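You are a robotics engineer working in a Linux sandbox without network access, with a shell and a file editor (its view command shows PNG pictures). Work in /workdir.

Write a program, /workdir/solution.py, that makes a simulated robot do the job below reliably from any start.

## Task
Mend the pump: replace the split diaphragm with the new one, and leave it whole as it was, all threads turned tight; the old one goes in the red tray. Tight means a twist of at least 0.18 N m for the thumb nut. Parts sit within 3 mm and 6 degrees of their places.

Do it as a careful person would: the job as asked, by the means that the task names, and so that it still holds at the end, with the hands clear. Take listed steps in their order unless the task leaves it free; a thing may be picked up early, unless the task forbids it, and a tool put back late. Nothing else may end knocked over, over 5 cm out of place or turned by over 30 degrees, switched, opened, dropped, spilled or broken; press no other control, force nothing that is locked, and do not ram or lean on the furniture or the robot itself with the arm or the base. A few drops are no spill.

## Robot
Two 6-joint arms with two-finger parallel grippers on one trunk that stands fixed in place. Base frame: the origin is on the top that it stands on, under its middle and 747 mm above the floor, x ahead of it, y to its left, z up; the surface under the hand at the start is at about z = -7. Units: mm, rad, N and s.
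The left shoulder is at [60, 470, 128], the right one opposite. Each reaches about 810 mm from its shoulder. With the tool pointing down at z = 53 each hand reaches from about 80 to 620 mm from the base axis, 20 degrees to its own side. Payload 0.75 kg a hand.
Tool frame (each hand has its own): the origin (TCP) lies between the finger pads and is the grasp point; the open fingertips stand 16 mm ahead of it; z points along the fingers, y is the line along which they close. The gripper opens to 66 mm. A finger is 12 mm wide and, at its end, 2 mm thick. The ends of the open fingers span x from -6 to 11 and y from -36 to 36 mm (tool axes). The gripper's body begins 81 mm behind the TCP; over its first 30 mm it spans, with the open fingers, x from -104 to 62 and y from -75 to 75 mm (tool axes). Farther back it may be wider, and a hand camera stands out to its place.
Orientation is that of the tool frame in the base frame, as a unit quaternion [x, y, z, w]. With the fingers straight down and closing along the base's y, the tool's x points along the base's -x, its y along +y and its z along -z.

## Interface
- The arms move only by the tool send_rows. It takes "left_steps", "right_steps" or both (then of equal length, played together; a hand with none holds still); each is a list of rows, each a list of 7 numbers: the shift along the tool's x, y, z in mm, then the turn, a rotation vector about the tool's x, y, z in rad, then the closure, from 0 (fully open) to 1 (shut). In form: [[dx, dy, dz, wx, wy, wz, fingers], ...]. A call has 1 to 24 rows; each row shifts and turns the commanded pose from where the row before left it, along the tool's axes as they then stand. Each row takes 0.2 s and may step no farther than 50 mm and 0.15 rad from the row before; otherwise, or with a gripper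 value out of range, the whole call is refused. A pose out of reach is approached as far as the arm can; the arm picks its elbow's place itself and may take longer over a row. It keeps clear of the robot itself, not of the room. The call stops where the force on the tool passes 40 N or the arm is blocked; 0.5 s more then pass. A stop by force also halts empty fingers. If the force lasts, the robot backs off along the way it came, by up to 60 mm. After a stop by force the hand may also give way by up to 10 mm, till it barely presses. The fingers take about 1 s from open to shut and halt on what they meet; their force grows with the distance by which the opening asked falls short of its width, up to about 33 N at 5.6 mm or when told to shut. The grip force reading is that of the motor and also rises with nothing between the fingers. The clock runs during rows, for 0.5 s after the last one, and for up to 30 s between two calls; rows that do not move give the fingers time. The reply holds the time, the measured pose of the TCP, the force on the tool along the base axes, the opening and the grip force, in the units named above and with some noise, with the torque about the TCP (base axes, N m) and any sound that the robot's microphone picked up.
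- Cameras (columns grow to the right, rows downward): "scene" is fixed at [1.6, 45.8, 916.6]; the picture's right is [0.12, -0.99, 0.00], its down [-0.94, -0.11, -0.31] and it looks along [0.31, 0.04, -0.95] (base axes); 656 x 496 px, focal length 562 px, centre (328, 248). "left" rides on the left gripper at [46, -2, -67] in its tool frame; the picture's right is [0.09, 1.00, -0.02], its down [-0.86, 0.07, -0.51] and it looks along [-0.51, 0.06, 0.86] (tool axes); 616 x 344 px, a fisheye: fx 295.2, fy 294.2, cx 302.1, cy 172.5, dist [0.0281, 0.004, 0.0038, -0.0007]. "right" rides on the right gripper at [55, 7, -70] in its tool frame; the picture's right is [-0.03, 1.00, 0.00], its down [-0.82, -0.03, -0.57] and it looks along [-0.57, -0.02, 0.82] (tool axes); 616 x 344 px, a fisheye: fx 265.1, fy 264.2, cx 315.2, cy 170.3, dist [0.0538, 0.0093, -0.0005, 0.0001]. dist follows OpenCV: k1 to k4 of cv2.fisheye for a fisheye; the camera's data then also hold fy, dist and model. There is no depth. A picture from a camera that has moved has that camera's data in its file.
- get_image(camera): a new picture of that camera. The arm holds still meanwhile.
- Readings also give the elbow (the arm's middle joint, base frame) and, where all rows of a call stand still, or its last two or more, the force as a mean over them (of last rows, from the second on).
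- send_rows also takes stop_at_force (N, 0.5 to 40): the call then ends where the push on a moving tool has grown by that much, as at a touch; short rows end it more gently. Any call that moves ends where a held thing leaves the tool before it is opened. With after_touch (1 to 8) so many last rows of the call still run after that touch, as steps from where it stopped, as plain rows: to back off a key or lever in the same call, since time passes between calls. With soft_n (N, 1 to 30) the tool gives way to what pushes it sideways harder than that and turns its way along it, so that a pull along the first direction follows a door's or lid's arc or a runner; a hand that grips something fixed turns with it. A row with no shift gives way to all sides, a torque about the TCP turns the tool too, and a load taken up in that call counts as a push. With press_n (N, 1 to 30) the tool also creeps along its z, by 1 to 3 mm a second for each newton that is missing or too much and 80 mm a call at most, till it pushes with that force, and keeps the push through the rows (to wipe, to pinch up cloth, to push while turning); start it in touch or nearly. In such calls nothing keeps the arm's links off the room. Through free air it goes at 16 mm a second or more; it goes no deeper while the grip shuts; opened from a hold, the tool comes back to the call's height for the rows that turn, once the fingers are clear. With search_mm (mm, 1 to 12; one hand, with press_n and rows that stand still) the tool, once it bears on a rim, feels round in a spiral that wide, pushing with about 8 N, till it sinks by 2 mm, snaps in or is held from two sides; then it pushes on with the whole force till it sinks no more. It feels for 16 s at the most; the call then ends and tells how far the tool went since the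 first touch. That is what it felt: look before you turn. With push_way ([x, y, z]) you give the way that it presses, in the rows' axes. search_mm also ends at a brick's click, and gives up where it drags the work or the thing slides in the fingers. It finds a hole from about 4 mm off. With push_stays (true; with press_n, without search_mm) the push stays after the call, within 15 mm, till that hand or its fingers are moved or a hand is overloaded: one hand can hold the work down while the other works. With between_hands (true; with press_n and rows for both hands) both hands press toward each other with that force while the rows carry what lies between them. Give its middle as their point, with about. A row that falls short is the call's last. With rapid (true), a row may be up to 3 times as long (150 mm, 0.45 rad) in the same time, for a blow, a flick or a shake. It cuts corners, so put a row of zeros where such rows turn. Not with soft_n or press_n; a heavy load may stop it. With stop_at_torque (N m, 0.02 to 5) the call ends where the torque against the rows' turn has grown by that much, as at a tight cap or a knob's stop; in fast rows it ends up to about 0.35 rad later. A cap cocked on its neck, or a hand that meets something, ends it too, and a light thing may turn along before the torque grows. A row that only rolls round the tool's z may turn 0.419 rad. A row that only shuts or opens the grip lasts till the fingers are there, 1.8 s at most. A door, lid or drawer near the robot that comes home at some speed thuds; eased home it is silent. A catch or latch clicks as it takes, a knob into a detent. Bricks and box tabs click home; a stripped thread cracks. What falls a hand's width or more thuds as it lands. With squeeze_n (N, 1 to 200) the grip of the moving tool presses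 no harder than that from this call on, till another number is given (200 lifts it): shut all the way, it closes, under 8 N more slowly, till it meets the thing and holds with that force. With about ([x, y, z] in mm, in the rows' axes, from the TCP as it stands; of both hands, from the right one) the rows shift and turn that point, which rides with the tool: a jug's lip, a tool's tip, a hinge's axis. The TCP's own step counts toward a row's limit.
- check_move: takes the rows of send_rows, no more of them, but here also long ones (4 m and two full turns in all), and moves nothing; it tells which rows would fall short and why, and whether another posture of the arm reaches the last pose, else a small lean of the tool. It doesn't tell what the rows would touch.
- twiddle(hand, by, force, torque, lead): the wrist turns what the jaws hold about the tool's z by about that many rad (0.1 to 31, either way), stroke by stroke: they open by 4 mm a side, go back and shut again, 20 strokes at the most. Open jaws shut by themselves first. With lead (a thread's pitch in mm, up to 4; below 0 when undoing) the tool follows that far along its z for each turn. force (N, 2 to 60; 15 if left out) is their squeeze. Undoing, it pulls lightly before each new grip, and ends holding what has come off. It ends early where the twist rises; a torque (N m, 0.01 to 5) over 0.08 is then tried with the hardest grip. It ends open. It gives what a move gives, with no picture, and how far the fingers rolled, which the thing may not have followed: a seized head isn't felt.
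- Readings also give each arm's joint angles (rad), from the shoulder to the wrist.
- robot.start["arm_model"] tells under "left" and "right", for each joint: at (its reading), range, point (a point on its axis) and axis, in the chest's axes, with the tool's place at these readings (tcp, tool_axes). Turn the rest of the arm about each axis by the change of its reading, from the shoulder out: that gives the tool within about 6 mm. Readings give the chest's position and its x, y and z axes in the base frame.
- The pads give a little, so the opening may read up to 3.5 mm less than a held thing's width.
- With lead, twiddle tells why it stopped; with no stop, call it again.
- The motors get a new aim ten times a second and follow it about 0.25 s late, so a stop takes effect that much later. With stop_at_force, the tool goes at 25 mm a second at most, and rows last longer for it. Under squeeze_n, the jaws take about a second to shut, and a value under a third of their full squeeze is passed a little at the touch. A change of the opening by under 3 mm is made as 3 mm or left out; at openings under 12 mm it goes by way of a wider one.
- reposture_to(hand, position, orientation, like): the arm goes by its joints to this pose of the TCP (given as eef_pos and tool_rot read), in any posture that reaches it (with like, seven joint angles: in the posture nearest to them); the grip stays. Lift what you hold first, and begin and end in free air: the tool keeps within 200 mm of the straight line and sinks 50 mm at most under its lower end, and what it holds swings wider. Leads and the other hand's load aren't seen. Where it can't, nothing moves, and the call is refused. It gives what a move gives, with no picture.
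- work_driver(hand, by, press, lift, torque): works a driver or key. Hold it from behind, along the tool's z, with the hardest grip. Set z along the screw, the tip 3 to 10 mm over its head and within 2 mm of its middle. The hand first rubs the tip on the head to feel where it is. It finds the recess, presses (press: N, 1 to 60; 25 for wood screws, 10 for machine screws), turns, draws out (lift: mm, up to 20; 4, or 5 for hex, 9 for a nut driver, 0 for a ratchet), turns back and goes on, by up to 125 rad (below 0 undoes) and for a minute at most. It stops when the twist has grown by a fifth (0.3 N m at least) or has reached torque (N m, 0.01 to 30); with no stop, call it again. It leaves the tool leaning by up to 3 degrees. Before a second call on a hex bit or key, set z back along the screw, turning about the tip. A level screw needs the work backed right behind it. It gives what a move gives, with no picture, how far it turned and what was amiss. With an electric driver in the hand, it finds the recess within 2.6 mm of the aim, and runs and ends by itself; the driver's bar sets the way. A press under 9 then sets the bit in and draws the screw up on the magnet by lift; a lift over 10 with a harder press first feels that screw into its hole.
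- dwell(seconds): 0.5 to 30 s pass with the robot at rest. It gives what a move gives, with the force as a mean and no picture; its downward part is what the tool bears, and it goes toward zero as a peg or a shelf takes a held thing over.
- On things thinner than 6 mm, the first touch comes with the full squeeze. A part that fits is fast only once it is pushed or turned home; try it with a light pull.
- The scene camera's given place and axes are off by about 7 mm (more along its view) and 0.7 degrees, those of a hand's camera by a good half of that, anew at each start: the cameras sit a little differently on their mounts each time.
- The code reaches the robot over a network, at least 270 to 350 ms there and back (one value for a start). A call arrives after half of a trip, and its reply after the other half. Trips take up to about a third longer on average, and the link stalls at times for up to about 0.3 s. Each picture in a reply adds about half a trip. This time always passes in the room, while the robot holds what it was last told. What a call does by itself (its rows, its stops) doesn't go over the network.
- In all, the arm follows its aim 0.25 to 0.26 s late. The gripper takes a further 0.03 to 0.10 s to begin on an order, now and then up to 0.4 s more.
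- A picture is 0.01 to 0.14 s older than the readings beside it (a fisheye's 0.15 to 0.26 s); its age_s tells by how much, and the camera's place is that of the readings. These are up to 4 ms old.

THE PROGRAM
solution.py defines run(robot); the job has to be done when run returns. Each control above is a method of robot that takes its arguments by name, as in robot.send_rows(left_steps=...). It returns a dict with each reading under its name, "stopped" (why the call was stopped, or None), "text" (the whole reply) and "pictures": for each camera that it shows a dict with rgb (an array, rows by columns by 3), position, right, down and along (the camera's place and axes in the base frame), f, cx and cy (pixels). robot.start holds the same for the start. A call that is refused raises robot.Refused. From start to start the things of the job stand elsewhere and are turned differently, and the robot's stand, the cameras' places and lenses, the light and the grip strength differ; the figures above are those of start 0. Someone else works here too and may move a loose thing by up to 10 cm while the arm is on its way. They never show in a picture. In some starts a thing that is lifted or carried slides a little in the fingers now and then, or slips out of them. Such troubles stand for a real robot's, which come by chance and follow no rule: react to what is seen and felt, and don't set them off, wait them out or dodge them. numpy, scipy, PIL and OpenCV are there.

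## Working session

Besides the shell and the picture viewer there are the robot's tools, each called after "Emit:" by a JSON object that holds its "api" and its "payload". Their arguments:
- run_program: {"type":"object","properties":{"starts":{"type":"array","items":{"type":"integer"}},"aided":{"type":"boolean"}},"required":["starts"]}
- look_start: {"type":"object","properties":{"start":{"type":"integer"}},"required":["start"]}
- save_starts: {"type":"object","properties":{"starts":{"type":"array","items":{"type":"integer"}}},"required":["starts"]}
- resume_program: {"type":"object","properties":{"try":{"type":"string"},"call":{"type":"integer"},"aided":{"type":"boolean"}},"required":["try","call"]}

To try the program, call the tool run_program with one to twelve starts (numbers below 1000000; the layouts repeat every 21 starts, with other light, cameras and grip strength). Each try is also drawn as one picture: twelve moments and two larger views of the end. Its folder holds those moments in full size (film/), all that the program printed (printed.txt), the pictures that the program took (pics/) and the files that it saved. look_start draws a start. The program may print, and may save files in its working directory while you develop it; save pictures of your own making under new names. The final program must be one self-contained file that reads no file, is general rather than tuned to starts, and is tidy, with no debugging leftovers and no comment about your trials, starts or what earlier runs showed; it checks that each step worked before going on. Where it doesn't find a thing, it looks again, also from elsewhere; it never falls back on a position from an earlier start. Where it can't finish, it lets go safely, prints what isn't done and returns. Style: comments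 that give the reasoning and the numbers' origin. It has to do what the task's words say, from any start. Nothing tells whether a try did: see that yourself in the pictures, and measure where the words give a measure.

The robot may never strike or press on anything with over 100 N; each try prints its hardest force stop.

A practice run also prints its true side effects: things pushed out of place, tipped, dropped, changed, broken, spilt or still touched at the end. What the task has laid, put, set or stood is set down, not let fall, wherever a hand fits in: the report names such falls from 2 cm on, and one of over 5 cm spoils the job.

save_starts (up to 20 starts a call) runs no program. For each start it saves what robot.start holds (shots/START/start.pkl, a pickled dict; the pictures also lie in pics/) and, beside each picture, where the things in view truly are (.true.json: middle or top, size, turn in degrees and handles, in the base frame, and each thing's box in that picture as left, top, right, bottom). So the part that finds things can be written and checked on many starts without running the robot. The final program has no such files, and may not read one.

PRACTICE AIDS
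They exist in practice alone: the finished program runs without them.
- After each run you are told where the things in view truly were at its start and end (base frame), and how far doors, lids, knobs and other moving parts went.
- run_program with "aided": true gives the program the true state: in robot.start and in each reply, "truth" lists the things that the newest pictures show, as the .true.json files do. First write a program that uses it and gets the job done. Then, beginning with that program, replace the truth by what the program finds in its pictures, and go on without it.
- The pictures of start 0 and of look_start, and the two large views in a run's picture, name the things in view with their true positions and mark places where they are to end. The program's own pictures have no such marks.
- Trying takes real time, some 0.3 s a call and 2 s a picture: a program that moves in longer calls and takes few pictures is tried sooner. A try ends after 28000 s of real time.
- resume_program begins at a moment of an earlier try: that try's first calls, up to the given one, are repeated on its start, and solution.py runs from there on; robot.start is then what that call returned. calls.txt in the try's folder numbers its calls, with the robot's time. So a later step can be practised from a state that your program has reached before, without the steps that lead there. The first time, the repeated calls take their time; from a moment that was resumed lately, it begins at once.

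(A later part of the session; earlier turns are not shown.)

```bash
cd /workdir && cat src/70_job.py
```

```text
# ---------------------------------------------------------------- the job

COARSE = 3
SPOTS = GROUND[::COARSE, ::COARSE]  # where a thing might be set down
FIRM = 0.24                        # N m as read: the 0.18 asked, and up to 0.06 of friction in the wrist
TIGHT = 0.33                       # what is aimed at; the pads slip at about 0.4, which spares the thread
HOVER = 2.5                        # mm over its entry at which a part is lined up
# Where a part is tried next if it does not go in; the narrowest fit forgives 0.6 mm.
PROBES = [(0, 0)] + [(r * np.cos(a), r * np.sin(a)) for r, n in ((0.9, 5), (1.7, 6)) for a in np.arange(n) * 2 * np.pi / n]
# Where the other hand's fingertips can hold the pump down meanwhile, always within its feet: on the
# other nut, the roof, the deck, or the lever where that is borne from below.
HOLDS = {**{name: [(-np.sign(stud) * x, y, ROOF + z) for x, y, z in ((60, 0, 13), (56, 12, 0), (56, -12, 0), (42, 0, 0))]
            for name, stud in STUDS.items()},
         "keeper": [(-21, 0, 42), (0, 0, 42)],
         "old diaphragm": [(x, y, DECK) for x in (-33, 24) for y in (-12, -5, 5, 12)] + [(43, 0, 48.9)]}


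def excess(a, b):
    return np.maximum(a - b, 0)


class Job:
    def __init__(self, robot):
        self.robot, self.world = robot, World()
        self.hands = [Hand(robot, self.world, side) for side in ("left", "right")]
        self.world.add("stand", STAND, "table", np.eye(4), scaled=False)
        self.bare = self.taken_from = None
        self.stubborn = set()                             # parts that have been pulled at once already

    # ------------------------------------------------------------ finding things

    def overview(self):
        return self.world.photograph(self.robot, "scene")

    def nearest(self, point):
        return min(self.hands, key=lambda hand: hand.radius(point))

    def spot(self, picture, name):
        """Lays a thing where the scene camera most likely shows it."""
        T = next(self.world.candidates(picture, name, (300, 100), 900), None)
        if T is None:
            self.world.lost.add(name)
        else:
            self.world.lay(name, T, 6)
        return T

    def looks_at(self, place, *how):
        hand = self.nearest(place[:3, 3])
        if not hand.other.load:
            hand.other.rest()
        if not hand.load and hand.closure > 0:
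            hand.open()
        return hand.views(place[:3, 3] + [0, 0, 12], *how)

    def inspect(self, name, place):
        """Looks at what may be a small part from three sides, low enough to see its profile."""
        pictures = list(self.looks_at(place, (190, 190, 200), (0.55, 0.95)))
        return bool(pictures) and self.world.examine(pictures, name, place)

    def search_pump(self, name):
        """Looks for a part that was last known at the pump: on its pins, or loose on roof or deck."""
        world, seat = self.world, self.world.seat(name)
        if world.distance(world.pose(name)[None, :3, 3], ["pump"])[0] > 60:
            return False
        pictures = list(self.looks_at(seat, (170, 170, 180), (0.4, 0.9)))
        if not sum(world.recognise(picture, "pump") for picture in pictures):
            return False
        level = world.size * (ROOF if "cover" in world.on("pump") else DECK)
        places = [] if name == "cover" else list(world.candidates(pictures[0], name, seat[:2, 3], 80, level))
        return world.on_pins(pictures, name) or any(world.examine(pictures, name, T, level) for T in places)

    def find(self, name, **options):
        """Looks for a thing where it was, then where the scene camera suggests, then all over."""
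        world, is_small = self.world, name not in ("pump", "cover", "tray")

        def places():
            yield world.pose(name)
            for hand in self.hands:
                hand.rest()
            yield from list(world.candidates(self.overview(), name, (300, 100), 900))
            yield from (at(x, y) for y in (60, 210, -90, 360, 490, -220) for x in (200, 360))

        def shows(picture, place):
            if is_small:
                return any(self.inspect(name, T) for T in list(world.candidates(picture, name, place[:2, 3], MOVED)))
            return world.recognise(picture, name, place, **options)

        found = (name not in ("pump", "tray") and self.search_pump(name)
                 or is_small and self.inspect(name, world.pose(name))
                 or any(shows(picture, place) for place in places() for picture in self.looks_at(place, (220, 270))))
        if found or name in world.on("pump"):             # what is nowhere else has not left the pump
            world.lost.discard(name)
        if not found:
            raise Failed(f"the {name} is nowhere to be seen")

    def find_lost(self):
        for name in sorted(self.world.lost & set(PARTS), reverse=True):      # the pump first
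            self.find(name)

    def calibrate(self, hand):
        """Learns where a hand's camera and fingertips truly are, from its fingers and the pump."""
        world = self.world
        if hand.calibrated:
            return
        hand.other.rest()
        hand.open(30)
        plain = (picture for place in self.parking("cover", [hand]) for picture in hand.views(place[:3, 3], [200], (0, 0.4)))
        if not any(world.see_fingers(picture) for picture in plain):
            raise Failed(f"the {hand.side} camera does not show its fingers")
        hand.open()
        world.see_fingers(hand.look())
        seen = 0
        for picture in hand.views(carry(world.pose("pump"), [0, 0, ROOF]), (210, 170, 150, 190, 150, 170, 150, 210, 240)):
            seen += world.recognise(picture, "pump", shift=12, enough=0.78)
            if seen == 6:
                break
        if seen < 3:
            world.lost.add("pump")
            raise Failed(f"the {hand.side} camera does not show the pump")
        hand.calibrated = True

    def survey(self):
        world, unknown = self.world, at(-900, yaw=-np.pi / 2)
        for hand in self.hands:
            hand.fold_away()
        world.add("leaflet", LEAFLET, "table", unknown, scaled=False)
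        world.add("tray", TRAY, "table", unknown, scaled=False)
        for name, part in PARTS.items():
            loose = name in ("pump", "new diaphragm")
            world.add(name, part.shape, "table" if loose else "pump", unknown if loose else at(*part.seat))
        for name in STUDS:                                # a nut may sit short of tight
            world.thread(name, 1, 1.5)
        picture = self.overview()
        self.spot(picture, "leaflet")
        first_seen = self.spot(picture, "pump")
        self.map_out(picture)
        self.find("pump", shift=15, enough=0.78)
        self.calibrate(self.fitter("pump"))
        if first_seen is not None and np.linalg.norm((world.pose("pump") - first_seen)[:2, 3]) < 40:
            world.scene_error += (world.pose("pump") - first_seen)[:2, 3]
        self.map_out(picture)

    def map_out(self, picture):
        for name in ("leaflet", "tray", "new diaphragm"):
            self.spot(picture, name)
        cluttered, seen = Plan(self.world, picture).cluttered()
        self.bare = seen & ~cluttered

    def free_places(self, name, need, cost, yaws):
        """Poses for a thing with `need` mm of bare table round its middle line, the cheapest first."""
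        world = self.world
        own = [name] + world.on(name) if name in world.on("table") else []
        points = np.pad(SPOTS.reshape(-1, 2), ((0, 0), (0, 1)), constant_values=world.table + 8)

        def distance(names):
            return world.distance(points, names).reshape(SPOTS.shape[:2])

        def cramped(free):
            free = free[::COARSE, ::COARSE] | (distance(own) < 15)
            return excess(need, COARSE * CELL * cv2.distanceTransform(free.astype(np.uint8), cv2.DIST_L2, 3))

        cost = (cost + 50 * excess(need, distance(set(world.on("table")) - set(own)))
                + 15 * cramped(self.bare) + 5 * cramped(~Plan(world, self.overview()).cluttered()[0])
                + 2 * excess(90, distance(["stand", "leaflet"])))          # these are tall, and the hand is wide
        # A long thing is as badly placed as the worst point along it.
        half = int(abs(PARTS[name].holes[0]) * 0.85 / COARSE / CELL)
        costs = np.zeros((len(yaws),) + cost.shape)
        for i, yaw in enumerate(yaws):
            line = np.zeros((2 * half + 1,) * 2, np.uint8)
            line[tuple(np.round(half + np.outer([np.cos(yaw), np.sin(yaw)], range(-half, half + 1))).astype(int))] = 1
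            costs[i] = cv2.dilate(cost, line)
        for _ in range(50):
            i, *cell = np.unravel_index(costs.argmin(), costs.shape)
            yield at(*SPOTS[tuple(cell)], world.table, yaws[i])
            costs[i, np.linalg.norm(SPOTS - SPOTS[tuple(cell)], axis=2) < 35] = np.inf

    def parking(self, name, hands):
        """Places near the pump but out of the way, and well within reach lest someone move the part."""
        need = PARTS[name].across / 2 + 35                # the open fingers reach out so far
        to_pump = cdist(SPOTS.reshape(-1, 2), carry(self.world.pose("pump"), np.outer([-50, 0, 50], [1, 0, 0]))[:, :2])
        to_pump = to_pump.min(1).reshape(SPOTS.shape[:2])
        cost = to_pump + 5 * excess(need + 85, to_pump)
        for out in (hand.radius(SPOTS) for hand in hands):
            cost += 10 * excess(240, out) + 2 * excess(out, 470) + 10 * excess(out, 550) + 99 * excess(out, 630)
        return self.free_places(name, need, cost, [0] if PARTS[name].is_round else ALL_ROUND[:12])

    # ------------------------------------------------------------ choosing hands and grips

    def grasps(self, name, leans=(0,)):
        """Tool poses in a part's frame, leaning about a point 4 mm up the pads. The tips' middle is
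        2.5 mm off the tool's axis, about which a nut has to turn."""
        part = PARTS[name]
        tips = at(0 if name in STUDS else -2.5, 0, 4 - TIP)
        closed = name == "pump" and set(STUDS) <= set(self.world.on(name))      # then its cover can bear it
        return np.array([frame(pointing(yaw, lean), [0, 0, (part.tips + 33 * closed) * self.world.size + 4]) @ tips
                         for yaw in (ALL_ROUND if part.is_round else (0, np.pi)) for lean in leans])

    def best_grasp(self, hand, name, goal=None):
        """The handiest grasp of a part, if there is any, that also serves where the part is to go."""
        leans = [0] if name in STUDS else [0, 0.3, -0.3]
        if goal is None and tilt_of(self.world.pose(name)) > 0.3:
            leans = np.outer([1, -1], np.arange(0, 2.9, 0.15)).ravel()
        grasps = self.grasps(name, leans)

        def rate(T):
            return hand.rate(T @ grasps, hand.opening_for(name), [name] + self.world.on(name)).reshape(-1, len(leans))

        rating = rate(self.world.pose(name)) - 60 * excess(np.abs(leans), STEEPEST)
        if goal is not None:
            rating += rate(goal).max(0) if PARTS[name].is_round else rate(goal)
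        return grasps[rating.argmax()] if rating.max() > -np.inf else None

    def pick(self, hand, name, goal=None):
        grasp = self.best_grasp(hand, name, goal)
        if grasp is None:
            raise Failed(f"the {hand.side} hand can't get at the {name}")
        hand.other.rest()
        hand.reach_for(name, grasp, hand.opening_for(name))
        hand.lift(name, hand.take_hold(name, grasp))

    def fetch(self, hand, name, goal):
        """Gets a loose part into a hand. What lies awkwardly or on its side is first set down afresh."""
        for _ in range(4):
            if self.best_grasp(hand, name, goal) is not None:
                break
            helper = hand.other if self.best_grasp(hand, name) is None else hand
            self.pick(helper, name)
            helper.set_down(self.parking(name, {hand, helper}))
            self.find_lost()
        self.pick(hand, name, goal)

    def holds(self, hand, name):
        """The poses in which a hand can hold the pump down for work on a part, and its balls there."""
        world = self.world
        spots = carry(world.pose("pump"), np.array(HOLDS[name]) * world.size)
        poses = np.array([frame(leaning(hand.bearing(spot) + way, lean, roll), spot) @ at(-3, 0, -TIP)
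                          for spot in spots[world.distance(spots, ["pump"] + world.on("pump")) < 2]
                          for way in np.arange(-2, 2.1, 0.4) for lean in (0.3, 0.55, 0.8) for roll in ALL_ROUND[::2]])
        _, balls, room = hand.room_to_work(poses, 0, ())
        return poses[room > 2], balls[room > 2]

    def team(self, name):
        """The best way for one hand to pull or turn a part while the other holds the pump down."""
        world, plans, is_nut = self.world, [], name in STUDS
        grasps = self.grasps(name, (0,) if is_nut else (0, 0.3, -0.3, 0.55, -0.55))
        poses = world.pose(name) @ grasps
        for worker in self.hands:
            q, balls, room = worker.room_to_work(poses, worker.opening_for(name), [name])
            works, (holds, holding) = np.flatnonzero(room > 1.5), self.holds(worker.other, name)
            if not (len(works) and len(holds)):
                continue
            apart = np.zeros((len(grasps), len(holds)))
            apart[works] = gaps_between(balls[works], holding)
            # The share of the push that counts against the pull, about whichever feet the pump tips.
            spots, pulled = carry(inv(world.pose("pump")) @ holds, [[3, 0, TIP]])[:, 0, :2], PARTS[name].seat[:2]
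            leverage = np.min([(FEET + way * spots) / (FEET + way * np.array(pulled)) for way in (-1, 1)], axis=(0, 2))
            for i in works:
                # Upright hands are best, and a nut wants room for long strokes.
                liking = -20 * (1 + holds[:, 2, 2]) - 50 * (1 + grasps[i, 2, 2]) + 2 * min(room[i], 5)
                if is_nut:
                    stroke = sum(np.where((apart < MARGIN + 6) & (roll > roll[i]), roll, np.pi).min(0)
                                 for roll in (q[:, 5:], -q[:, 5:]))
                    liking += 6 * stroke - 999 * (stroke < 1.5)
                else:
                    liking += 30 * leverage - 999 * (leverage < 0.42) * (name in self.stubborn)
                few = np.argsort(-np.minimum(apart[i], 50) - liking)[:50]
                gaps = gaps_between(swept(balls[[i]], poses[[i]], (35, 70), () if is_nut else (30, 60)),
                                    swept(holding[few], holds[few], (50,), ()))[0]
                crossed = (holding[few, WRIST, 1] - balls[i, WRIST, 1]) * worker.pivots[0, 1] > 0
                merit = np.minimum(gaps, 25) + liking[few] - 999 * (gaps < 10) - 10 * crossed
                if merit.max() > -500:
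                    plans.append((merit.max(), worker, grasps[i], inv(world.pose("pump")) @ holds[few[merit.argmax()]]))
                    plans[-1] += (gaps[merit.argmax()], stroke[few[merit.argmax()]] if is_nut else 0)  #DEV
< truncated lines 275-346 >
...ound back; yields the grip and the room to turn."""
        world, gone, unseen = self.world, 0.0, None
        while gone < 2 * np.pi * (THREAD / PITCH + 5):    # five turns to spare
            hand.open(hand.opening_for(name))
            hand.roll(-way * hand.free_roll(-way))
            stroke = hand.free_roll(way)
            if stroke < 0.7:
                raise Failed(f"there is no room to turn the {name}")
            if unseen is None or unseen > np.pi:
                world.thread(name, world.raised(name) + way * (unseen or 0) / (2 * np.pi) * PITCH, 1.2)
                hand.watch(name)
                world.thread(name, world.raised(name), 0.7)
                unseen = 0.0
            grasp = at(yaw=heading(inv(hand.grip(name)))) @ self.grasps(name)[0]
            hand.settle(world.pose(name) @ grasp, 1.6)
            log("spin", gone, stroke, world.raised(name))  #DEV
            yield hand.take_hold(name, grasp), stroke
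            gone, unseen = gone + stroke, unseen + stroke
        raise Failed(f"the {name} does not get to the end of its thread")

    def unscrew(self, hand, name):
        """Turns a nut off its thread, and a turn more, in which it just spins. Returns the grip."""
        to_go = None
        for grip, stroke in self.strokes(hand, name, 1):
            raised = self.world.raised(name)
            if to_go is None or raised < THREAD - 2:      # higher up, the picture can't tell if it is off
                to_go = 2 * np.pi * (excess(THREAD, raised) / PITCH + 1)
            to_go -= stroke
            if raised < THREAD - 2:
                hand.roll(stroke)
            elif hand.roll(stroke, speed=0.24, stop_at_torque=0.1)["stopped"]:
                hand.other.press(HOLD_DOWN)
                return grip
            if to_go < 0:
                return grip

    def tighten(self, hand, name):
        """Runs a nut down and pulls it tight in small steps. Returns the greatest twist."""
        twists, seated = [0.0], False
        for _, stroke in self.strokes(hand, name, -1):
            while stroke > 0.1:
                before = hand.q[5]
                reply = hand.roll(-0.1, speed=0.05) if seated else hand.roll(-stroke, speed=0.24, stop_at_torque=0.08)
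                stroke -= max(abs(hand.q[5] - before), 0.1)
                seated = reply["stopped"] or hand.twist > 0.15
                if hand.twist > 0.15:
                    twists.append(hand.twist)
                if max(twists) >= TIGHT or len(twists) > 8:      # by then the fingers are slipping
                    return max(twists)
                if reply["stopped"]:                      # a stop ends the other hand's push too
                    hand.other.press(HOLD_DOWN)

    # ------------------------------------------------------------ taking off and putting on

    def fitter(self, name):
        return self.nearest(self.world.seat(name)[:3, 3])

    def take_off(self, name):
        if name in self.world.on("pump"):
            if name in HOLDS:
                hand, grasp = self.hold_for(name)
                grip = self.unscrew(hand, name) if name in STUDS else hand.take_hold(name, grasp)
                self.stubborn.add(name)
                hand.lift(name, grip)
                self.end_hold(hand.other)
            else:
                hand = self.fitter(name)
                self.pick(hand, name)
            if name != "old diaphragm":
                hand.set_down(self.parking(name, {hand, self.fitter(name)}))

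    def look_inside(self):
        """Only with the cover off does it show which end of the pump is which."""
        world, hand = self.world, self.fitter("lever")
        hand.open()

        def turn_round():
            for name in ("pump", "cover"):
                world.lay(name, world.pose(name) @ at(yaw=np.pi), 2)

        def share(picture, turn):
            memory = world.remember()
            if turn:
                turn_round()
            found = sum(world.see(picture, name) for name in ("pump", "keeper", "lever"))
            world.recall(memory)
            return found

        for picture in hand.views(carry(world.pose("pump"), [0, 0, DECK]), (220, 200, 240)):
            lead = share(picture, True) - share(picture, False)
            if lead > 0.6:
                turn_round()
                if self.taken_from is not None:
                    self.taken_from = self.taken_from @ at(yaw=np.pi)
            if abs(lead) > 0.6:
                return
        world.lost.add("pump")
        raise Failed("the pump's works are not to be seen")

    def throw_out(self, name):
        world = self.world
        self.find("tray")
        places = [world.pose("tray") @ at(x, y, 4) for x in (0, -18, 18) for y in (0, -10, 10)]
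        hand = next((hand for hand in self.hands if hand.load), None)
        if hand and hand.choose_place(places) is None:
            hand.set_down(self.parking(name, self.hands))
        if not (hand and hand.load):
            hand = self.nearest(places[0][:3, 3])
            self.fetch(hand, name, places[0])
        hand.other.rest()
        hand.set_down(places, "tray")
        self.find_lost()
        if (abs(inv(world.pose("tray")) @ world.pose(name))[:2, 3] > (45, 35)).any():
            raise Failed(f"the {name} has missed the tray")

    def line_up(self, hand, name, yaw, offset):
        """Brings the load to hover just over its pins, by what the camera shows of both."""
        world, part = self.world, PARTS[name]
        entry = at(*np.r_[part.seat[:2], part.entry] * world.size + [*offset, 0], yaw)
        for tries in (2, 3, 3, 3):
            q = hand.joints_for(world.pose("pump") @ entry @ inv(hand.grip(name)))
            q = q - HOVER * hand.downward(q)
            holes = carry(hand.grip(name), np.outer(part.holes, [world.size, 0, 0]))
            if tries > 2 and hand.is_at(q, holes, 0.6):
                return
            hand.home_in(q, holes, 0.5, tries)
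            picture = hand.look()
            hand.check_load(picture)
            if name != "cover":                           # that hides the pump
                world.recognise(picture, "pump", enough=0.55)

    def insert(self, hand, name):
        """Gets the load started on its pins."""
        world, part = self.world, PARTS[name]
        yaws = ALL_ROUND if part.is_round else np.zeros(1)
        poses = turned(world.seat(name), yaws) @ inv(hand.grip(name))
        rating = hand.rate(poses, hand.opening_for(name), ())
        if name in STUDS:                                 # start where the wrist has most of a turn left
            rating = np.where(rating > -np.inf, -abs(hand.solve(poses)[0] @ hand.rolling - 2.5), rating)
        else:                                             # the camera sees most looking along the pump
            rating += 2 * np.cos(yaws)
        if rating.max() == -np.inf:
            raise Failed(f"the {hand.side} hand can't bring the {name} to its place")
        yaw = yaws[rating.argmax()]

        def over(height):
            return world.pose("pump") @ at(*np.r_[part.seat[:2], height] * world.size, yaw) @ inv(hand.grip(name))

        if name == "cover":
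            self.find("pump", enough=0.55)
        hand.go(hand.within_reach(over(STUD_TOP + MARGIN)))
        if name == "cover":
            hand.check_load(hand.look())
        else:
            hand.watch("pump")
        hand.move(over(part.entry + 8), step=8)
        for offset in PROBES:
            self.line_up(hand, name, yaw, offset)
            log("probe", offset, world.in_pump(name))  #DEV
            hand.sink(world.size * (world.in_pump(name)[2] - part.entry) + 5)
            if name in STUDS and world.in_pump(name)[2] > part.entry - 2.5:
                hand.press(3)                             # turning under a light push, it finds the stud
                hand.roll(-3.0, speed=0.24)
                hand.press(0)
            log("sunk", world.in_pump(name) - [0, 0, part.entry])  #DEV
            if world.in_pump(name)[2] < part.entry - (1.2 if name in PUSH_FITS else 2.5):
                return over
            hand.sink(-8)
            hand.move(over(part.entry + 8))
            world.loosen("pump", shift=0.4, turn=0.003)
        raise Failed(f"the {name} does not go over its pins")

    def let_go(self, hand, name):
        self.world.loosen("pump", shift=1.5, turn=0.015)
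        hand.press(0)
        hand.open(hand.opening_for(name))
        hand.back_off(60)

    def bring(self, name):
        """Fetches a part and starts it on its pins."""
        hand = self.fitter(name)
        hand.other.rest()
        if name == "cover" or name in STUDS:              # these hide their studs, so look beforehand
            hand.open()
            for x in STUDS.values() if name == "cover" else [STUDS[name]]:
                for picture in hand.views(carry(self.world.pose("pump"), [0.7 * x, 0, ROOF]), (140, 140), slant=(0, 0.3)):
                    if self.world.recognise(picture, "pump") and name in STUDS:
                        self.world.see(picture, "pump")
        self.fetch(hand, name, self.world.seat(name))
        return hand, self.insert(hand, name)

    def slide_on(self, name):
        hand, over = self.bring(name)
        hand.move(over(PARTS[name].seat[2] + 1), step=3, learn=0)
        hand.touch_down(6)
        log("down", self.world.in_pump(name))  #DEV
        if self.world.in_pump(name)[2] > PARTS[name].seat[2] + 2.5:
            raise Failed(f"the {name} does not go all the way down")
        self.world.put(name, "pump", at(*PARTS[name].seat), shift=0.5, turn=0.008)
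        self.let_go(hand, name)

    def snap_on(self, name):
        world = self.world

        def pushed_home(hand, forces):
            for force in forces:
                if "snap" not in hand.heard:
                    hand.press(force)
            return "snap" in hand.heard

        hand = self.fitter(name)
        hand.heard = ""
        if name not in world.on("pump"):
            hand, _ = self.bring(name)
            world.put(name, "pump", at(*PARTS[name].seat), shift=0.1)
            pushed_home(hand, (5, 10, 15))
            self.let_go(hand, name)
        if "snap" not in hand.heard:
            # The pads slide before a tight one snaps, so the tips push on its top, astride any stem.
            top, width = (13.5, 0) if name == "keeper" else (10.4, 13)
            grasps = at(z=top + 10 - PARTS[name].tips) @ self.grasps(name)
            hand.reach_for(name, grasps[hand.rate(world.pose(name) @ grasps, width, [name]).argmax()], width)
            hand.touch_down(12)
            snapped = pushed_home(hand, (10, 18, 24, 29))
            proud = (carry(hand.pose, [0, 0, TIP]) - world.pose(name)[:3, 3])[2] - top * world.size
            hand.back_off(60)
            world.loosen("pump", shift=1.5, turn=0.015)
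            if not snapped and proud > 1.5:
                raise Failed(f"the {name} does not snap home")

    def screw_on(self, name):
        world = self.world
        if name not in world.on("pump"):
            hand, _ = self.bring(name)
            world.thread(name, THREAD, 1.0)
            self.let_go(hand, name)
        hand, _ = self.hold_for(name)                     # or the nut would take the light pump round
        twist = self.tighten(hand, name)
        hand.open(hand.opening_for(name))
        hand.back_off()
        world.thread(name, 0.5, 1.5)
        hand.watch(name)
        self.end_hold(hand.other)
        log("tight", twist, world.raised(name))  #DEV
        if twist < FIRM or world.raised(name) > 2:
            raise Failed(f"the {name} does not come tight")

    # ------------------------------------------------------------ the whole

    def steps(self):
        return [("find the things", self.survey),
                ("get both hands to the pump", self.get_ready),
                *((f"take the {name} off", partial(self.take_off, name)) for name in (*STUDS, "cover")),
                ("look into the pump", self.look_inside),
                *((f"take the {name} out", partial(self.take_off, name)) for name in ("keeper", "lever", "old diaphragm")),
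                ("put the old diaphragm in the tray", partial(self.throw_out, "old diaphragm")),
                ("fit the new diaphragm", partial(self.snap_on, "new diaphragm")),
                ("fit the lever", partial(self.slide_on, "lever")),
                ("fit the keeper", partial(self.snap_on, "keeper")),
                ("fit the cover", partial(self.slide_on, "cover")),
                *((f"screw the {name} tight", partial(self.screw_on, name)) for name in STUDS),
                ("put the pump back", self.put_back)]

    def free_hands(self):
        """After a mishap: lets go of what is fast, sets down what is loose, and draws back."""
        for hand in sorted(self.hands, key=lambda hand: hand.pressing):
            if hand.load:
                hand.draw_clear()
            elif not hand.is_resting:
                if hand.closure == 1 and hand.width > EMPTY:
                    hand.open(hand.width + PLAY)
                hand.back_off(60)
        for hand in sorted(self.hands, key=lambda hand: bool(hand.load)):
            if hand.load:                                 # not just here, in case something lies below
                self.bare &= np.linalg.norm(GROUND - hand.pose[:2, 3], axis=2) > 30
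                hand.set_down(self.parking(hand.load, [hand]))

    def attempt(self, step):
        """Does a step, starting it afresh after each mishap. Returns what stopped it, if anything."""
        troubles = []
        for hand in self.hands:
            hand.mishaps = ()
        while len(troubles) < 8 and all(troubles.count(trouble) < 5 for trouble in troubles):
            try:
                if troubles:
                    self.free_hands()
                self.find_lost()
                step()
                return None
            except (Failed, self.robot.Refused) as error:
                log("FAILED", error)  #DEV
                troubles.append(str(error))
                if "nowhere" not in troubles[-1]:         # the step's part may be anywhere now
                    self.world.lost.update(getattr(step, "args", ()))
                for hand in self.hands:
                    hand.mishaps += (hand.q,)
        return troubles[-1]

    def work(self, steps):
        for i, (title, step) in enumerate(steps):
            log("step", self, title)  #DEV
            trouble = self.attempt(step)
            if trouble:
                print(f"Could not {title}: {trouble}.")
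                print("Not done:", "; ".join(title for title, _ in steps[i:]))
                self.attempt(self.free_hands)
                break
        else:
            print("The pump is mended, both nuts are tight, and the old diaphragm is in the tray.")
        for hand in self.hands:
            self.attempt(hand.rest)


def run(robot):
    job = Job(robot)
    job.work(job.steps())
```

```bash
cd /workdir && sed -n 272,350p src/70_job.py
```

```text
                if merit.max() > -500:
                    plans.append((merit.max(), worker, grasps[i], inv(world.pose("pump")) @ holds[few[merit.argmax()]]))
                    plans[-1] += (gaps[merit.argmax()], stroke[few[merit.argmax()]] if is_nut else 0)  #DEV
        if not plans:
            return None
        b = max(plans, key=lambda plan: plan[0]); log("team", name, b[1].side, b[0], b[4], b[5], np.arccos(-b[2][2, 2]), np.arccos(-b[3][2, 2]), carry(b[3], [3, 0, TIP]))  #DEV
        return max(plans, key=lambda plan: plan[0])[1:4]

    def hold_for(self, name):
        """Holds the pump down, and puts the other hand's open fingers round a part."""
        self.make_room({name: ()})
        worker, grasp, hold = self.team(name)
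        holder = worker.other
        worker.rest()
        holder.reach_for("pump", at(z=5) @ hold, 0, within=2.2)
        holder.move(self.world.pose("pump") @ at(z=-1) @ hold, step=2, learn=0)
        holder.press(HOLD_DOWN)
        self.world.loosen("pump", shift=1.5, turn=0.015)
        worker.reach_for(name, grasp, worker.opening_for(name))
        return worker, grasp

    def end_hold(self, holder):
        holder.back_off(60)
        self.world.loosen("pump", shift=1.5, turn=0.015)

    def suits(self, place, tasks):
        """Whether the hands could team up for each task (a part: those gone before it) at a place."""
        world, memory = self.world, self.world.remember()
        world.lay("pump", place, 1)
        able = True
        for name, gone in tasks.items():
            world.things = {other: thing for other, thing in world.things.items() if other not in gone}
            able = able and self.team(name) is not None
        world.recall(memory)
        return able

    def carry_pump(self, places, tasks):
        """Takes the pump to the first of some places that a hand can bring it to and that suits."""
        for place in places:
            ends = np.array([self.world.pose("pump"), place])[:, :3, 3]
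            able = [hand for hand in self.hands if self.best_grasp(hand, "pump", place) is not None]
            if able and self.suits(place, tasks):
                hand = min(able, key=lambda hand: hand.radius(ends).max())
                log("move pump", place[:2, 3], np.degrees(heading(place)))  #DEV
                self.calibrate(hand)
                self.pick(hand, "pump", place)
                return hand.set_down([place])
        raise Failed("there is no place to carry the pump to")

    def make_room(self, tasks):
        """Carries the pump to where both hands can get at it, unless they can where it stands."""
        if not self.suits(self.world.pose("pump"), tasks):
            between_arms = np.linalg.norm(SPOTS - (220, 50), axis=2)
            yaws = np.radians([-60, -75, -45, -20, -90, -160])
            if self.taken_from is None:
                self.taken_from = self.world.pose("pump")
            self.carry_pump(self.free_places("pump", 45, between_arms, yaws), tasks)

    def get_ready(self):
        self.make_room({"far nut": (), "near nut": (), "keeper": (*STUDS, "cover"), "old diaphragm": ("keeper", "lever")})
        for hand in self.hands:
            self.calibrate(hand)
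        self.find("new diaphragm")

    def put_back(self):
        """Returns the pump to where it stood, or as near as a hand can, if it had to be carried off."""
        if self.taken_from is not None:
            shifts = [(0, 0)] + [(22 * np.cos(way), 22 * np.sin(way)) for way in ALL_ROUND[::3]]
            self.carry_pump([at(*self.taken_from[:2, 3] + shift, self.world.table, heading(self.taken_from) + turn)
                             for turn in (0, -0.22, 0.22) for shift in shifts], {})

    # ------------------------------------------------------------ the nuts

    def strokes(self, hand, name, way):
        """Grips a nut again and again, the wrist wound back; yields the grip and the room to turn."""
        world, gone, unseen = self.world, 0.0, None
        while gone < 2 * np.pi * (THREAD / PITCH + 5):    # five turns to spare
            hand.open(hand.opening_for(name))
            hand.roll(-way * hand.free_roll(-way))
```

```bash
cd /workdir && cat src/60_hand.py; cat dev/hooks.py; cat dev/s.sh dev/l.sh
```

```text
# ---------------------------------------------------------------- getting about and handling things

MARGIN = 12.0                      # kept from everything on the way: moves end up to 5 mm off
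ALL_ROUND = np.radians(np.arange(-180, 180, 15))
STEEPEST = 0.6                     # rad that the hand can lean with its tips on the table
HOLD_DOWN = 12.0                   # N on the pump; friction in the joints adds about half as much
PLAY = 16.0                        # how much wider than a part the fingers open


def turned(T, turns):
    return np.array([T @ at(yaw=turn) for turn in turns])


def swept(balls, poses, backs, rises):
    """Balls together with copies of them drawn back along the fingers, and raised."""
    shifts = [0 * poses[:, :3, 2]] + [-back * poses[:, :3, 2] for back in backs] + [[[0, 0, rise]] for rise in rises]
    return np.hstack([balls + np.pad(shift, ((0, 0), (0, 1)))[:, None] for shift in shifts])


class Hand(Arm):
    """An arm that keeps clear of things, looks for them, picks them up and sets them down."""

    calibrated = False
    mishaps = ()                   # the joint readings at which the present step has gone wrong

    def rim(self):
        """Points all over the load, in the tool frame."""
        return np.vstack([carry(self.grip(name), PARTS[name].shape.points()[::7] * self.world.size)
                          for name in self.world.on(self.side)])

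    def clearance(self, q, ignore=()):
        """The room round the hand and its load at each of a stack of joint readings."""
        balls = self.balls(q)
        if self.load:
            rim = carry(self.true_chain(q)[0], self.rim())
            balls = np.hstack([balls, np.pad(rim, ((0, 0), (0, 0), (0, 1)))])
        return np.minimum(self.world.room(balls, ignore), gaps_between(balls, self.other.balls(self.other.q))[:, 0])

    def free_roll(self, way):
        """How far the wrist can roll one way over the pump, within its range and clear of the rest."""
        angles = np.arange(0.1, 6.4, 0.1)
        q = self.q + way * angles[:, None] * self.rolling
        room = self.clearance(q, ["pump"] + self.world.on("pump"))
        free = (way * q @ self.rolling < self.limits[5, 1] - 0.25) & (room > min(MARGIN - 2, room[0] - 0.01))
        return angles[free.argmin()] - 0.1

    def room_to_work(self, poses, width, ignore):
        """For each working pose: its joints, its balls, and the room there and on the way in and out."""
        q, ok = self.solve(poses)
        ok &= self.solve(at(z=20) @ poses, q)[1]
        balls, room = self.balls(q, width), np.full(len(q), -np.inf)
        if ok.any():
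            fingers, body = (swept(some, poses[ok], (15, 30, 50), (15, 30))
                             for some in np.split(balls[ok], [2 * len(FINGER_BALLS)], axis=1))
            # The fingers work close to things, and what lies just under their tips is no obstacle.
            room[ok] = np.minimum(self.world.room(fingers + [0, 0, 5, 0], ignore), self.world.room(body) - 8)
        for failed in self.mishaps:                       # another posture may do better
            room = np.where(abs(q - failed).max(1) < 0.3, np.minimum(room, 2.2), room)
        return q, balls, room

    def rate(self, poses, width, ignore):
        """How good each working pose is: enough room, upright, and the wrist not rolled far."""
        q, _, room = self.room_to_work(poses, width, ignore)
        return np.where(room > 1, np.minimum(room, 5) - 0.3 * q[:, 5] ** 2 - 40 * (1 + poses[:, 2, 2]), -np.inf)

    def within_reach(self, T):
        """T, with the tips swung outward as far as it takes for the arm to reach it."""
        axis = rot([0, 0, self.bearing(T[:3, 3])]) @ [0, -1, 0]
        poses = np.array([frame(rot(lean * axis) @ T[:3, :3], T[:3, 3]) for lean in np.arange(0, 0.9, 0.08)])
        return poses[self.solve(poses)[1].argmax()]

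    def go(self, T, polite=False):
        """Travels to T, no higher than need be, so that a load that slips has not far to fall."""
        ends = self.pose, T
        here, there = self.clearance(np.array([self.q, self.joints_for(T)]))
        enough = min(MARGIN, here, max(there, 4)) - 1.5
        top = max(end[2, 3] for end in ends)
        detours = [[]] + [[at(z=top + rise - end[2, 3]) @ end for end in ends if top + rise > end[2, 3]]
                          for rise in (0, 20, 45, 80)]
        # Near the other hand there is no room to turn, so it may have to step aside first.
        asides = [at(130 * np.cos(way), 130 * np.sin(way), rise) for rise in (30, 110) for way in np.arange(8) * np.pi / 4]
        detours += [[aside @ end for end in some] for aside in asides for some in (ends[:1], ends[1:], ends)]
        for via in detours:
            via = [self.within_reach(stop) for stop in via] + [T]
            q, ok = self.solve(via)
            if ok.all() and self.clearance(q).min() > enough:
                path = self.route(via, 25 if self.load else 40)
                if self.clearance(np.linspace([self.q] + path[:-1], path, 4)[1:].reshape(-1, 6)).min() > enough:
                    return self.play(path)
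        if polite or self.other.pressing or self.other.is_resting:
            raise Failed(f"the {self.side} hand finds no clear way")
        self.other.go(self.other.resting, polite=True)
        return self.go(T, polite=True)

    @property
    def resting(self):
        """Off to the side and high up, where the arm hides nothing from the scene camera."""
        side = np.sign(self.pivots[0, 1])
        return frame(pointing(0.5 * side), [260, 580 * side, 230])

    @property
    def is_resting(self):
        return np.linalg.norm((self.pose - self.resting)[:3, 3]) < 40

    def rest(self):
        if not self.is_resting:
            self.go(self.resting)

    def fold_away(self):
        """To rest while nothing is known of the room: in toward the shoulder first, then round."""
        goal = self.joints_for(self.resting)
        folded = np.r_[self.q[0], goal[1:]]
        self.play([*np.linspace(self.q, folded, 7)[1:], *np.linspace(folded, goal, 13)[1:]])

    def views(self, point, distances, slant=(0, 0.75)):
        """Pictures of a point: from the handiest place, then each from a place unlike the others."""
        asides = (-0.9, 0.9) if self.load else (0,)       # a load hides the middle of the picture
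        tools = [(leaning(self.bearing(point) + way, lean, roll), unit(np.array([-0.3, aside, 0.95])))
                 for way in np.radians(np.arange(0, 360, 45)) for lean in (0.1, 0.3, 0.55, 0.8)
                 for roll in np.arange(-np.pi, 3, np.pi / 8) for aside in asides]
        tools = [(R, R @ sight) for R, sight in tools if slant[0] <= np.arccos(-(R @ sight)[2]) < slant[1]]
        weights, been = np.array([0, 0, 0, 2.5, 2.5, 1]), []
        for distance in distances:
            poses = np.array([frame(R, point - R @ self.mount[:3, 3] - distance * sight) for R, sight in tools])
            q, ok = self.solve(poses)
            ok &= poses[:, 2, 3] > self.world.table + 95  # over what isn't known yet, such as a cloth
            if ok.any():
                ok[ok] = self.clearance(q[ok]) > 2 * MARGIN
            if ok.any():
                merit = -0.2 * abs(q - self.q)[:, 5] - 3 * (1 + poses[:, 2, 2])
                if been:
                    merit += np.minimum(cdist(q * weights, np.array(been) * weights).min(1), 1.5)
                self.go(poses[np.where(ok, merit, -np.inf).argmax()])
                been.append(self.q)
                yield self.look()

    def watch(self, name):
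        """Looks at a thing, or at the pump if it is part of that; fails if it has been moved."""
        name = "pump" if name in self.world.on("pump") else name
        picture, was = self.look(), self.world.pose(name)
        if self.load:
            self.check_load(picture)
        if not self.world.recognise(picture, name):
            self.world.lost.add(name)
            raise Failed(f"the {name} is not where it was")
        change = inv(was) @ self.world.pose(name)
        if np.hypot(*change[:2, 3]) > 20 or np.linalg.norm(rotvec(change[:3, :3])) > 0.2:
            raise Failed(f"the {name} has moved")
        return picture

    def grip(self, name):
        return inv(self.pose) @ self.world.pose(name)

    def opening_for(self, name):
        return min(WIDEST, PARTS[name].across * self.world.size + PLAY)

    def reach_for(self, name, grasp, width, within=1.4):
        """Comes in along the fingers to a pose given in a thing's frame, looking on the way."""
        def target(back):
            return self.within_reach(self.world.pose(name) @ grasp @ at(z=-back))

        self.open(width)
        self.go(target(70))
        self.watch(name)
        self.move(target(22), step=12)
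        self.watch(name)
        self.move(target(0), step=6)
        self.settle(target(0), within)

    def pinch(self, name):
        self.open(0)
        if name in self.world.on("pump"):
            self.world.loosen("pump", shift=1.5, turn=0.015)
        # The pads give by up to 3.5 mm.
        if self.width < EMPTY or not -5 < self.width - PARTS[name].across * self.world.size < 3:
            self.world.lost |= {name} - set(self.world.on("pump"))
            raise Failed(f"the fingers have missed the {name}")

    def take_hold(self, name, grasp):
        """Shuts on a part, and tells how it will sit in the hand: the pads centre and square it."""
        grip, planned = self.grip(name), inv(grasp)[:3, :3]
        if PARTS[name].is_round:                          # its y may as well be the line of the fingers
            spin = rot([0, 0, np.arctan2(-grasp[0, 1], grasp[1, 1])])
            grip[:3, :3], planned = grip[:3, :3] @ spin, planned @ spin
        self.pinch(name)
        return frame(rot(rotvec(grip[:3, :3] @ planned.T) * [0, 1, 0]) @ planned, grip[:3, 3] * [1, 0, 1])

    def lift(self, name, grip):
        """Draws what the fingers hold straight up, off its pins or its seat."""
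        world, start, before, in_pump = self.world, self.pose, self.world.remember(), name in self.world.on("pump")
        self.heard = self.other.heard = ""
        # The soft joints make 0.6 N of each mm, and a push fit may take 25 N.
        for pull in (25,) if not in_pump else (14, 26, 38, 50) if name in PUSH_FITS else (16,):
            if pull > 25 and "pop" not in self.heard + self.other.heard:
                self.other.press(HOLD_DOWN + pull / 5)
            self.move(self.within_reach(at(z=pull) @ start), step=3, learn=0)
            if self.pose[2, 3] - start[2, 3] > 9:
                break
        is_free, slid = self.pose[2, 3] - start[2, 3] > 7 and self.width > EMPTY, 0.0
        if is_free:
            world.put(name, self.side, grip, shift=(1, 0.3), lift=0.5, tilt=0.01, turn=0.02 * (not PARTS[name].is_round))
            picture = self.look()
            self.check_load(picture)
            # What has slid toward the tips is taken afresh, unless it would not find its pins again.
            slid = (self.grip(name) - grip)[2, 3]
            is_free = slid < 4 or in_pump and world.in_pump(name)[2] > PARTS[name].entry
            if in_pump and is_free:
                world.loosen("pump", shift=1.5, turn=0.015)
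                # Unless the part is free, the light pump comes up with it and is not seen in its place.
                is_free = "pop" in self.heard + self.other.heard or name == "cover" or world.see_whole(picture, "pump") > 0.45
        if not is_free:
            world.recall(before)
            if self.width > EMPTY:
                self.move(at(z=max(slid, 0)) @ start, step=3, learn=0)
            raise Failed(f"the {name} does not come up with the fingers")
        world.lost.discard(name)
        self.draw_clear()

    def draw_clear(self):
        """Rises with the load until that is above the table, and above the pump if it is over that."""
        foot = self.world.in_pump(self.load)
        over_pump = self.load != "pump" and abs(foot[0]) < 100 and abs(foot[1]) < 50
        height = self.world.table + (STUD_TOP * self.world.size + MARGIN if over_pump else 25)
        rise = height - self.world.pose(self.load)[2, 3]
        if rise > 0:
            self.move(self.within_reach(at(z=rise) @ self.pose), step=8)

    def check_load(self, picture):
        """Sees where the load is in the fingers: as before, or having slid between the pads."""
        world, name = self.world, self.load
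        world.loosen(name, shift=(0.15, 0.03), lift=0.1)
        before = world.remember()
        firm, unmoved = world.see_whole(picture, name), world.remember()
        if firm < 0.85:
            world.recall(before)
            world.loosen(name, shift=(3, 0.1), lift=3, tilt=(0, 0.12))
            if world.see_whole(picture, name) < max(firm + 0.12, 0.6):
                world.recall(unmoved)

    def back_off(self, distance=45):
        if self.pressing:
            self.press(0)
        self.move(self.within_reach(self.pose @ at(z=-distance)), step=10)

    def choose_place(self, places):
        """The first of some places that has room for the load and for the hand, if any has."""
        name, grip = self.load, self.grip(self.load)
        # What was picked up lying over is turned as far as the hand can lean, and tips the rest of the way.
        lean = np.arctan2(grip[2, 0], -grip[2, 2])
        stance = self.world.resting(name, rot([0, lean - np.clip(lean, -STEEPEST, STEEPEST), 0]))
        for spot in places:
            ways = [spot] if name == "pump" else turned(spot, ALL_ROUND if PARTS[name].is_round else [0, np.pi]) @ stance
            poses = ways @ inv(grip)
            rating = self.rate(poses, self.opening_for(name), ())
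            gap = self.world.distance(carry(at(z=6) @ poses[0], self.rim()), self.world.on("table")).min()
            if rating.max() > -np.inf and gap > 4:
                return ways[rating.argmax()]
        return None

    def set_down(self, places, into=None):
        world, name, place = self.world, self.load, self.choose_place(places)
        if place is None:
            raise Failed(f"there is no room to set the {name} down")
        # It stays high until the place has been seen, for someone may have put a thing there.
        height = np.clip((world.pose(name) - place)[2, 3], 30, STUD_TOP + MARGIN)
        self.go(self.within_reach(at(z=height) @ place @ inv(self.grip(name))))
        if into:
            self.watch(into)
        else:
            picture = self.look()
            self.check_load(picture)
            below = Plan(world, picture).cluttered()[0][np.linalg.norm(GROUND - place[:2, 3], axis=2) < 30]
            log("place", place[:3, 3], below.mean())  #DEV
            if below.mean() > 0.2:
                raise Failed(f"something lies where the {name} was to go")
        self.move(at(z=4) @ place @ inv(self.grip(name)), step=10)
        if not self.touch_down(14) or (world.pose(name) - place)[2, 3] > 6:
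            raise Failed(f"the {name} does not come down on the table")
        log("ground", (world.pose(name) - place)[2, 3])  #DEV
        self.press(0)
        world.lay(name, world.pose(name), 1.5)
        world.loosen(name, lift=4 * bool(into))
        self.open(self.opening_for(name))
        self.back_off()
        if not world.see_whole(self.look(), name) > 0.7 or tilt_of(place) > 0.2:
            world.lost.add(name)
# ======== development harness
import pickle, os, sys, time, itertools, json
np.set_printoptions(precision=1, suppress=True, linewidth=220)
MAXFAIL=4; STOP=None; RESUME=None
class Logger:
    def __init__(s,robot,n=0):
        s._r=robot; s.Refused=robot.Refused; s.start=robot.start; s._f=open('log.pkl','wb'); s.n=n; s._put('start',{},robot.start); s.truth=robot.start.get('truth'); s.fails=0; s.clock=0
        global LOG,OUT; LOG=s; OUT=open('out.txt','w',buffering=1); os.makedirs('ov',exist_ok=True); s.pic=None
    def _put(s,n,kw,r):
        r=dict(r,n=s.n); r['pictures']={c:dict(p,rgb=None) for c,p in r.get('pictures',{}).items()}
        pickle.dump((n,kw,r),s._f); s._f.flush()
    def note(s,**kw): pickle.dump(('note',kw,{'pictures':{},'n':s.n}),s._f); s._f.flush()
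    def __getattr__(s,n):
        if n.startswith('_'): raise AttributeError(n)
        def f(**kw):
            flush_pic()
            r=getattr(s._r,n)(**kw); s.n+=1; s._put(n,kw,r); s.truth=r.get('truth') or s.truth; s.clock=r.get('clock',s.clock); return r
        return f
def say(*a): print(LOG.n,*a,file=OUT)
def extra(r):
    return [l for l in r['text'].split('\n') if not l.startswith(('clock','left_','right_','chest','left joints allow','right joints allow','stops so far'))]
def world_state(w):
    return dict(x=w.x.copy(),doubt=w.doubt.copy(),where=dict(w.where),lost=set(w.lost),scene_error=w.scene_error.copy(),things={k:(next((n for n,v in globals().items() if v is t.shape),t.shape.solids),t.scaled,t.parent,t.anchor) for k,t in w.things.items()},
      arms={k:{a:b for a,b in vars(v).items() if a not in('robot','world')} for k,v in w.arms.items()})
def world_from(d,robot=None):
    w=World(); w.x,w.doubt,w.where,w.lost,w.scene_error=d['x'].copy(),d['doubt'].copy(),dict(d['where']),set(d['lost']),d['scene_error'].copy()
    for k,(sh,sc,pa,an) in d['things'].items(): w.things[k]=Thing(globals()[sh] if isinstance(sh,str) else Shape(sh),sc,pa,an)
    for k,v in d['arms'].items():
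        a=w.arms[k]=Hand.__new__(Hand); vars(a).update(v); a.robot,a.world=robot,w
    return w
def overlay(p,k=2):
    im=cv2.resize((255*(p.rgb[...,::-1]/255)**0.75).astype(np.uint8),None,fx=k,fy=k,interpolation=cv2.INTER_CUBIC)
    for ed in p.fits:
        for a,s,kn in zip(ed['uv'],ed['sup'],ed['known']): cv2.circle(im,tuple(np.round((a+.5)*k-.5).astype(int)),1,((0,255,0) if kn else (255,255,0)) if s>0.3 else (0,0,255) if kn else (255,0,255),-1)
    return im
def flush_pic():
    p=LOG.pic
    if p is not None:
        cv2.imwrite(f'ov/{p.n:04d}.jpg',overlay(p),[1,88]); LOG.pic=None; LOG.note(after=world_state(WORLD))
KEY={'pump':'air pump','cover':'pump cover','near':'thumb nut','far':'thumb nut','new':'new diaphragm','old':'split diaphragm','tray':'red tray','keeper':'arm keeper','lever':'magnet arm'}
def truth_err(name):
    c=[t for t in (LOG.truth or []) if t['name']==KEY.get(name.split()[0]) and 'centre' in t]
    if not c: return ''
    T=WORLD.pose(name); so=WORLD.things[name].shape.solids; s=WORLD.scale(name)
    m=carry(T,s*np.array([-6 if name=='pump' else ((so[:,1]-so[:,3]).min()+(so[:,1]+so[:,3]).max())/2,0,(so[:,6].max()+(0 if name=='pump' else so[:,5].min()))/2]))
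    t=min(c,key=lambda t:np.linalg.norm(m-t['centre'])); return f"| err {m-t['centre']} tilt {t['tilt']} yaw {t['yaw']}"
class Halt(BaseException): pass
def log(kind,*a):
    if kind=='picture': a[0].fits=[]; a[0].n=LOG.n; LOG.pic=a[0]; LOG.note(before=world_state(WORLD))
    elif kind=='see':
        p,name,share=a; t=''
        if sys._getframe(2).f_code.co_name=='examine':
            del p.fits[:-1]
            if not share>0.7: return
        if name in WORLD.things:
            T=WORLD.pose(name); par=WORLD.things[name].parent; rel=inv(WORLD.pose(par))@T
            t=f"at {T[:3,3]} yaw {np.degrees(heading(T)):.1f} tilt {np.degrees(np.arccos(min(1,T[2,2]))):.1f} in {par} {rel[:3,3]/(WORLD.size if par=='pump' else 1) if par!='table' else ''} s {WORLD.size:.3f} {truth_err(name)}"
        say(f"   see {name} {share:.2f} |u| {np.linalg.norm(p.fits[-1]['u']) if p.fits else 0:.1f}",t)
    elif kind=='call':
        arm,kw,r=a; f=sys._getframe(2); st=[]
        while f and f.f_code.co_name!='attempt': st.append(f.f_code.co_name); f=f.f_back
        say(f"{r['clock']}s {arm.side[0]}",'<'.join([x for x in st if x not in('send','play')][:2]),len(kw[arm.side+'_steps']),arm.pose[:3,3],'F',arm.force,'Mz',arm.twist,'w',arm.width,f'hold {arm.other.force[2]}' if arm.other.pressing else '',r['stopped'] or '',extra(r) or '')
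    elif kind=='move':
        arm,q=a; say('      miss',(arm.chain(arm.q)[0]-arm.chain(q)[0])[:3,3],'dq',1000*(arm.q-q),'bias',1000*arm.bias,'q',np.round(arm.q,2).tolist())
    elif kind=='step':
        job,title=a; i=[t for t,_ in job.steps()].index(title); flush_pic()
        pickle.dump((LOG.n,i,world_state(WORLD),{k:v for k,v in vars(job).items() if k not in('robot','world','hands')}),open(f'ck_{i}.pkl','wb'))
        say('## STEP',i,title,'t',LOG.clock,'cpu %.0f'%time.process_time()); print('step',i,'call',LOG.n,'t',LOG.clock) if 0 else 0
        if STOP==i: raise Halt
    else:
        say('#',kind,*[round(float(x),2) if isinstance(x,(float,np.floating)) else x for x in a])
        if kind=='FAILED':
            print(LOG.n,*a); LOG.fails+=1
            if LOG.fails>=MAXFAIL: raise Halt
def run(robot):
    global WORLD
    if robot.start['clock']>0:
        import glob
        def off(f):
            try: A=pickle.load(open(f,'rb'))[2]['arms']; return round(sum(np.abs(A[s]['read'][:3,3]-robot.start[s+'_eef_pos']).sum() for s in A),1)
            except Exception: return 1e9
        f=min(sorted(glob.glob('/workdir/runs/*/ck_*.pkl'),key=os.path.getmtime)[-1500:],key=off); print('resume',f[14:],off(f))
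        n,i,d,v=pickle.load(open(f,'rb')); robot=Logger(robot,n); job=Job.__new__(Job); vars(job).update(v)
        job.robot,job.world=robot,world_from(d,robot); job.hands=list(job.world.arms.values())
    else: job,i=Job(Logger(robot)),0
    WORLD=job.world
    try: job.work(job.steps()[i:])
    except Halt: print('halted')
    finally: flush_pic(); say('## END t',LOG.clock,'cpu %.0f'%time.process_time())
#!/bin/bash
# summary of a run
for d in /workdir/runs/$1*; do echo "== $d"; grep -E "## |FAILED|# (team|tight|sunk|down)|heard" $d/out.txt | sed -E 's/ F \[.*(\[.heard)/ \1/' | cut -c1-150; done
#!/bin/bash
# log lines lo..hi of a run
awk -v a=$2 -v b=$3 '$1>=a && $1<=b' /workdir/runs/$1/out.txt | grep -vE "${4:-  miss|# gap|settle}" | sed -E 's/ tilt 0 yaw.*//; s/ tilt 0.0//; s/ s [01]\.[0-9]+//; s/ in table //; s/..stops so far.*//' | cut -c1-165
```

Emit:
{"api": "resume_program", "payload": {"try": "047_start12", "call": 50, "aided": true}}

```text
start 12: the program ran to its end; ended at 583 s after 212 calls; force stops 0; side effects: none; picture: runs/048_start12/film.png
truly, at the start (base frame, mm): air pump middle [269.0, 51.0, 38.0], turned -11.0 degrees; pump cover middle [275.0, 49.0, 38.0], turned -11.0 degrees; new diaphragm middle [265.0, 330.0, 20.0], turned -111.0 degrees; thumb nut middle [204.0, 63.0, 71.0], turned -11.0 degrees; thumb nut middle [346.0, 36.0, 72.0], turned -167.0 degrees; scrap top [237.0, -82.0, 4.0], turned -74.0 degrees; air pump leaflet middle [488.0, 203.0, 132.0], turned -94.0 degrees; red tray middle [237.0, -82.0, 11.0], turned -74.0 degrees; spares board middle [275.0, 359.0, 4.0], turned -115.0 degrees; teal t-shirt middle [324.0, -380.0, 35.0], its own corners (two of the hem, then the upper outer ends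) [[346.0, -441.0, 1.0], [301.0, -389.0, 1.0], [340.0, -275.0, 1.0], [364.0, -358.0, 1.0]], the middle of its top edge [346.0, -366.0, 76.0], 17% lying open
truly, at the end (base frame, mm): air pump middle [267.0, 51.0, 38.0], turned -12.0 degrees; pump cover middle [274.0, 49.0, 38.0], turned -12.0 degrees; new diaphragm middle [265.0, 330.0, 20.0], turned -111.0 degrees; thumb nut middle [204.0, 192.0, 7.0], turned -11.0 degrees; thumb nut middle [344.0, 34.0, 72.0], turned -169.0 degrees; scrap top [237.0, -82.0, 4.0], turned -74.0 degrees; spares board middle [275.0, 359.0, 4.0], turned -115.0 degrees; red tray middle [237.0, -82.0, 11.0], turned -74.0 degrees; air pump leaflet middle [488.0, 203.0, 132.0], turned -94.0 degrees; teal t-shirt middle [324.0, -380.0, 35.0], its own corners (two of the hem, then the upper outer ends) [[346.0, -441.0, 1.0], [301.0, -389.0, 1.0], [340.0, -275.0, 1.0], [364.0, -358.0, 1.0]], the middle of its top edge [346.0, -366.0, 76.0], 17% lying open; orange towel middle [375.0, 599.0, 21.0], its own corners [[283.0, 612.0, 1.0], [321.0, 521.0, 0.0], [386.0, 479.0, 2.0], [470.0, 669.0, 0.0]], 23% lying open
resume 047_start12/ck_2.pkl 0.9
153 the near nut slipped out of the fingers
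191 the near nut does not come up with the fingers
halted
```

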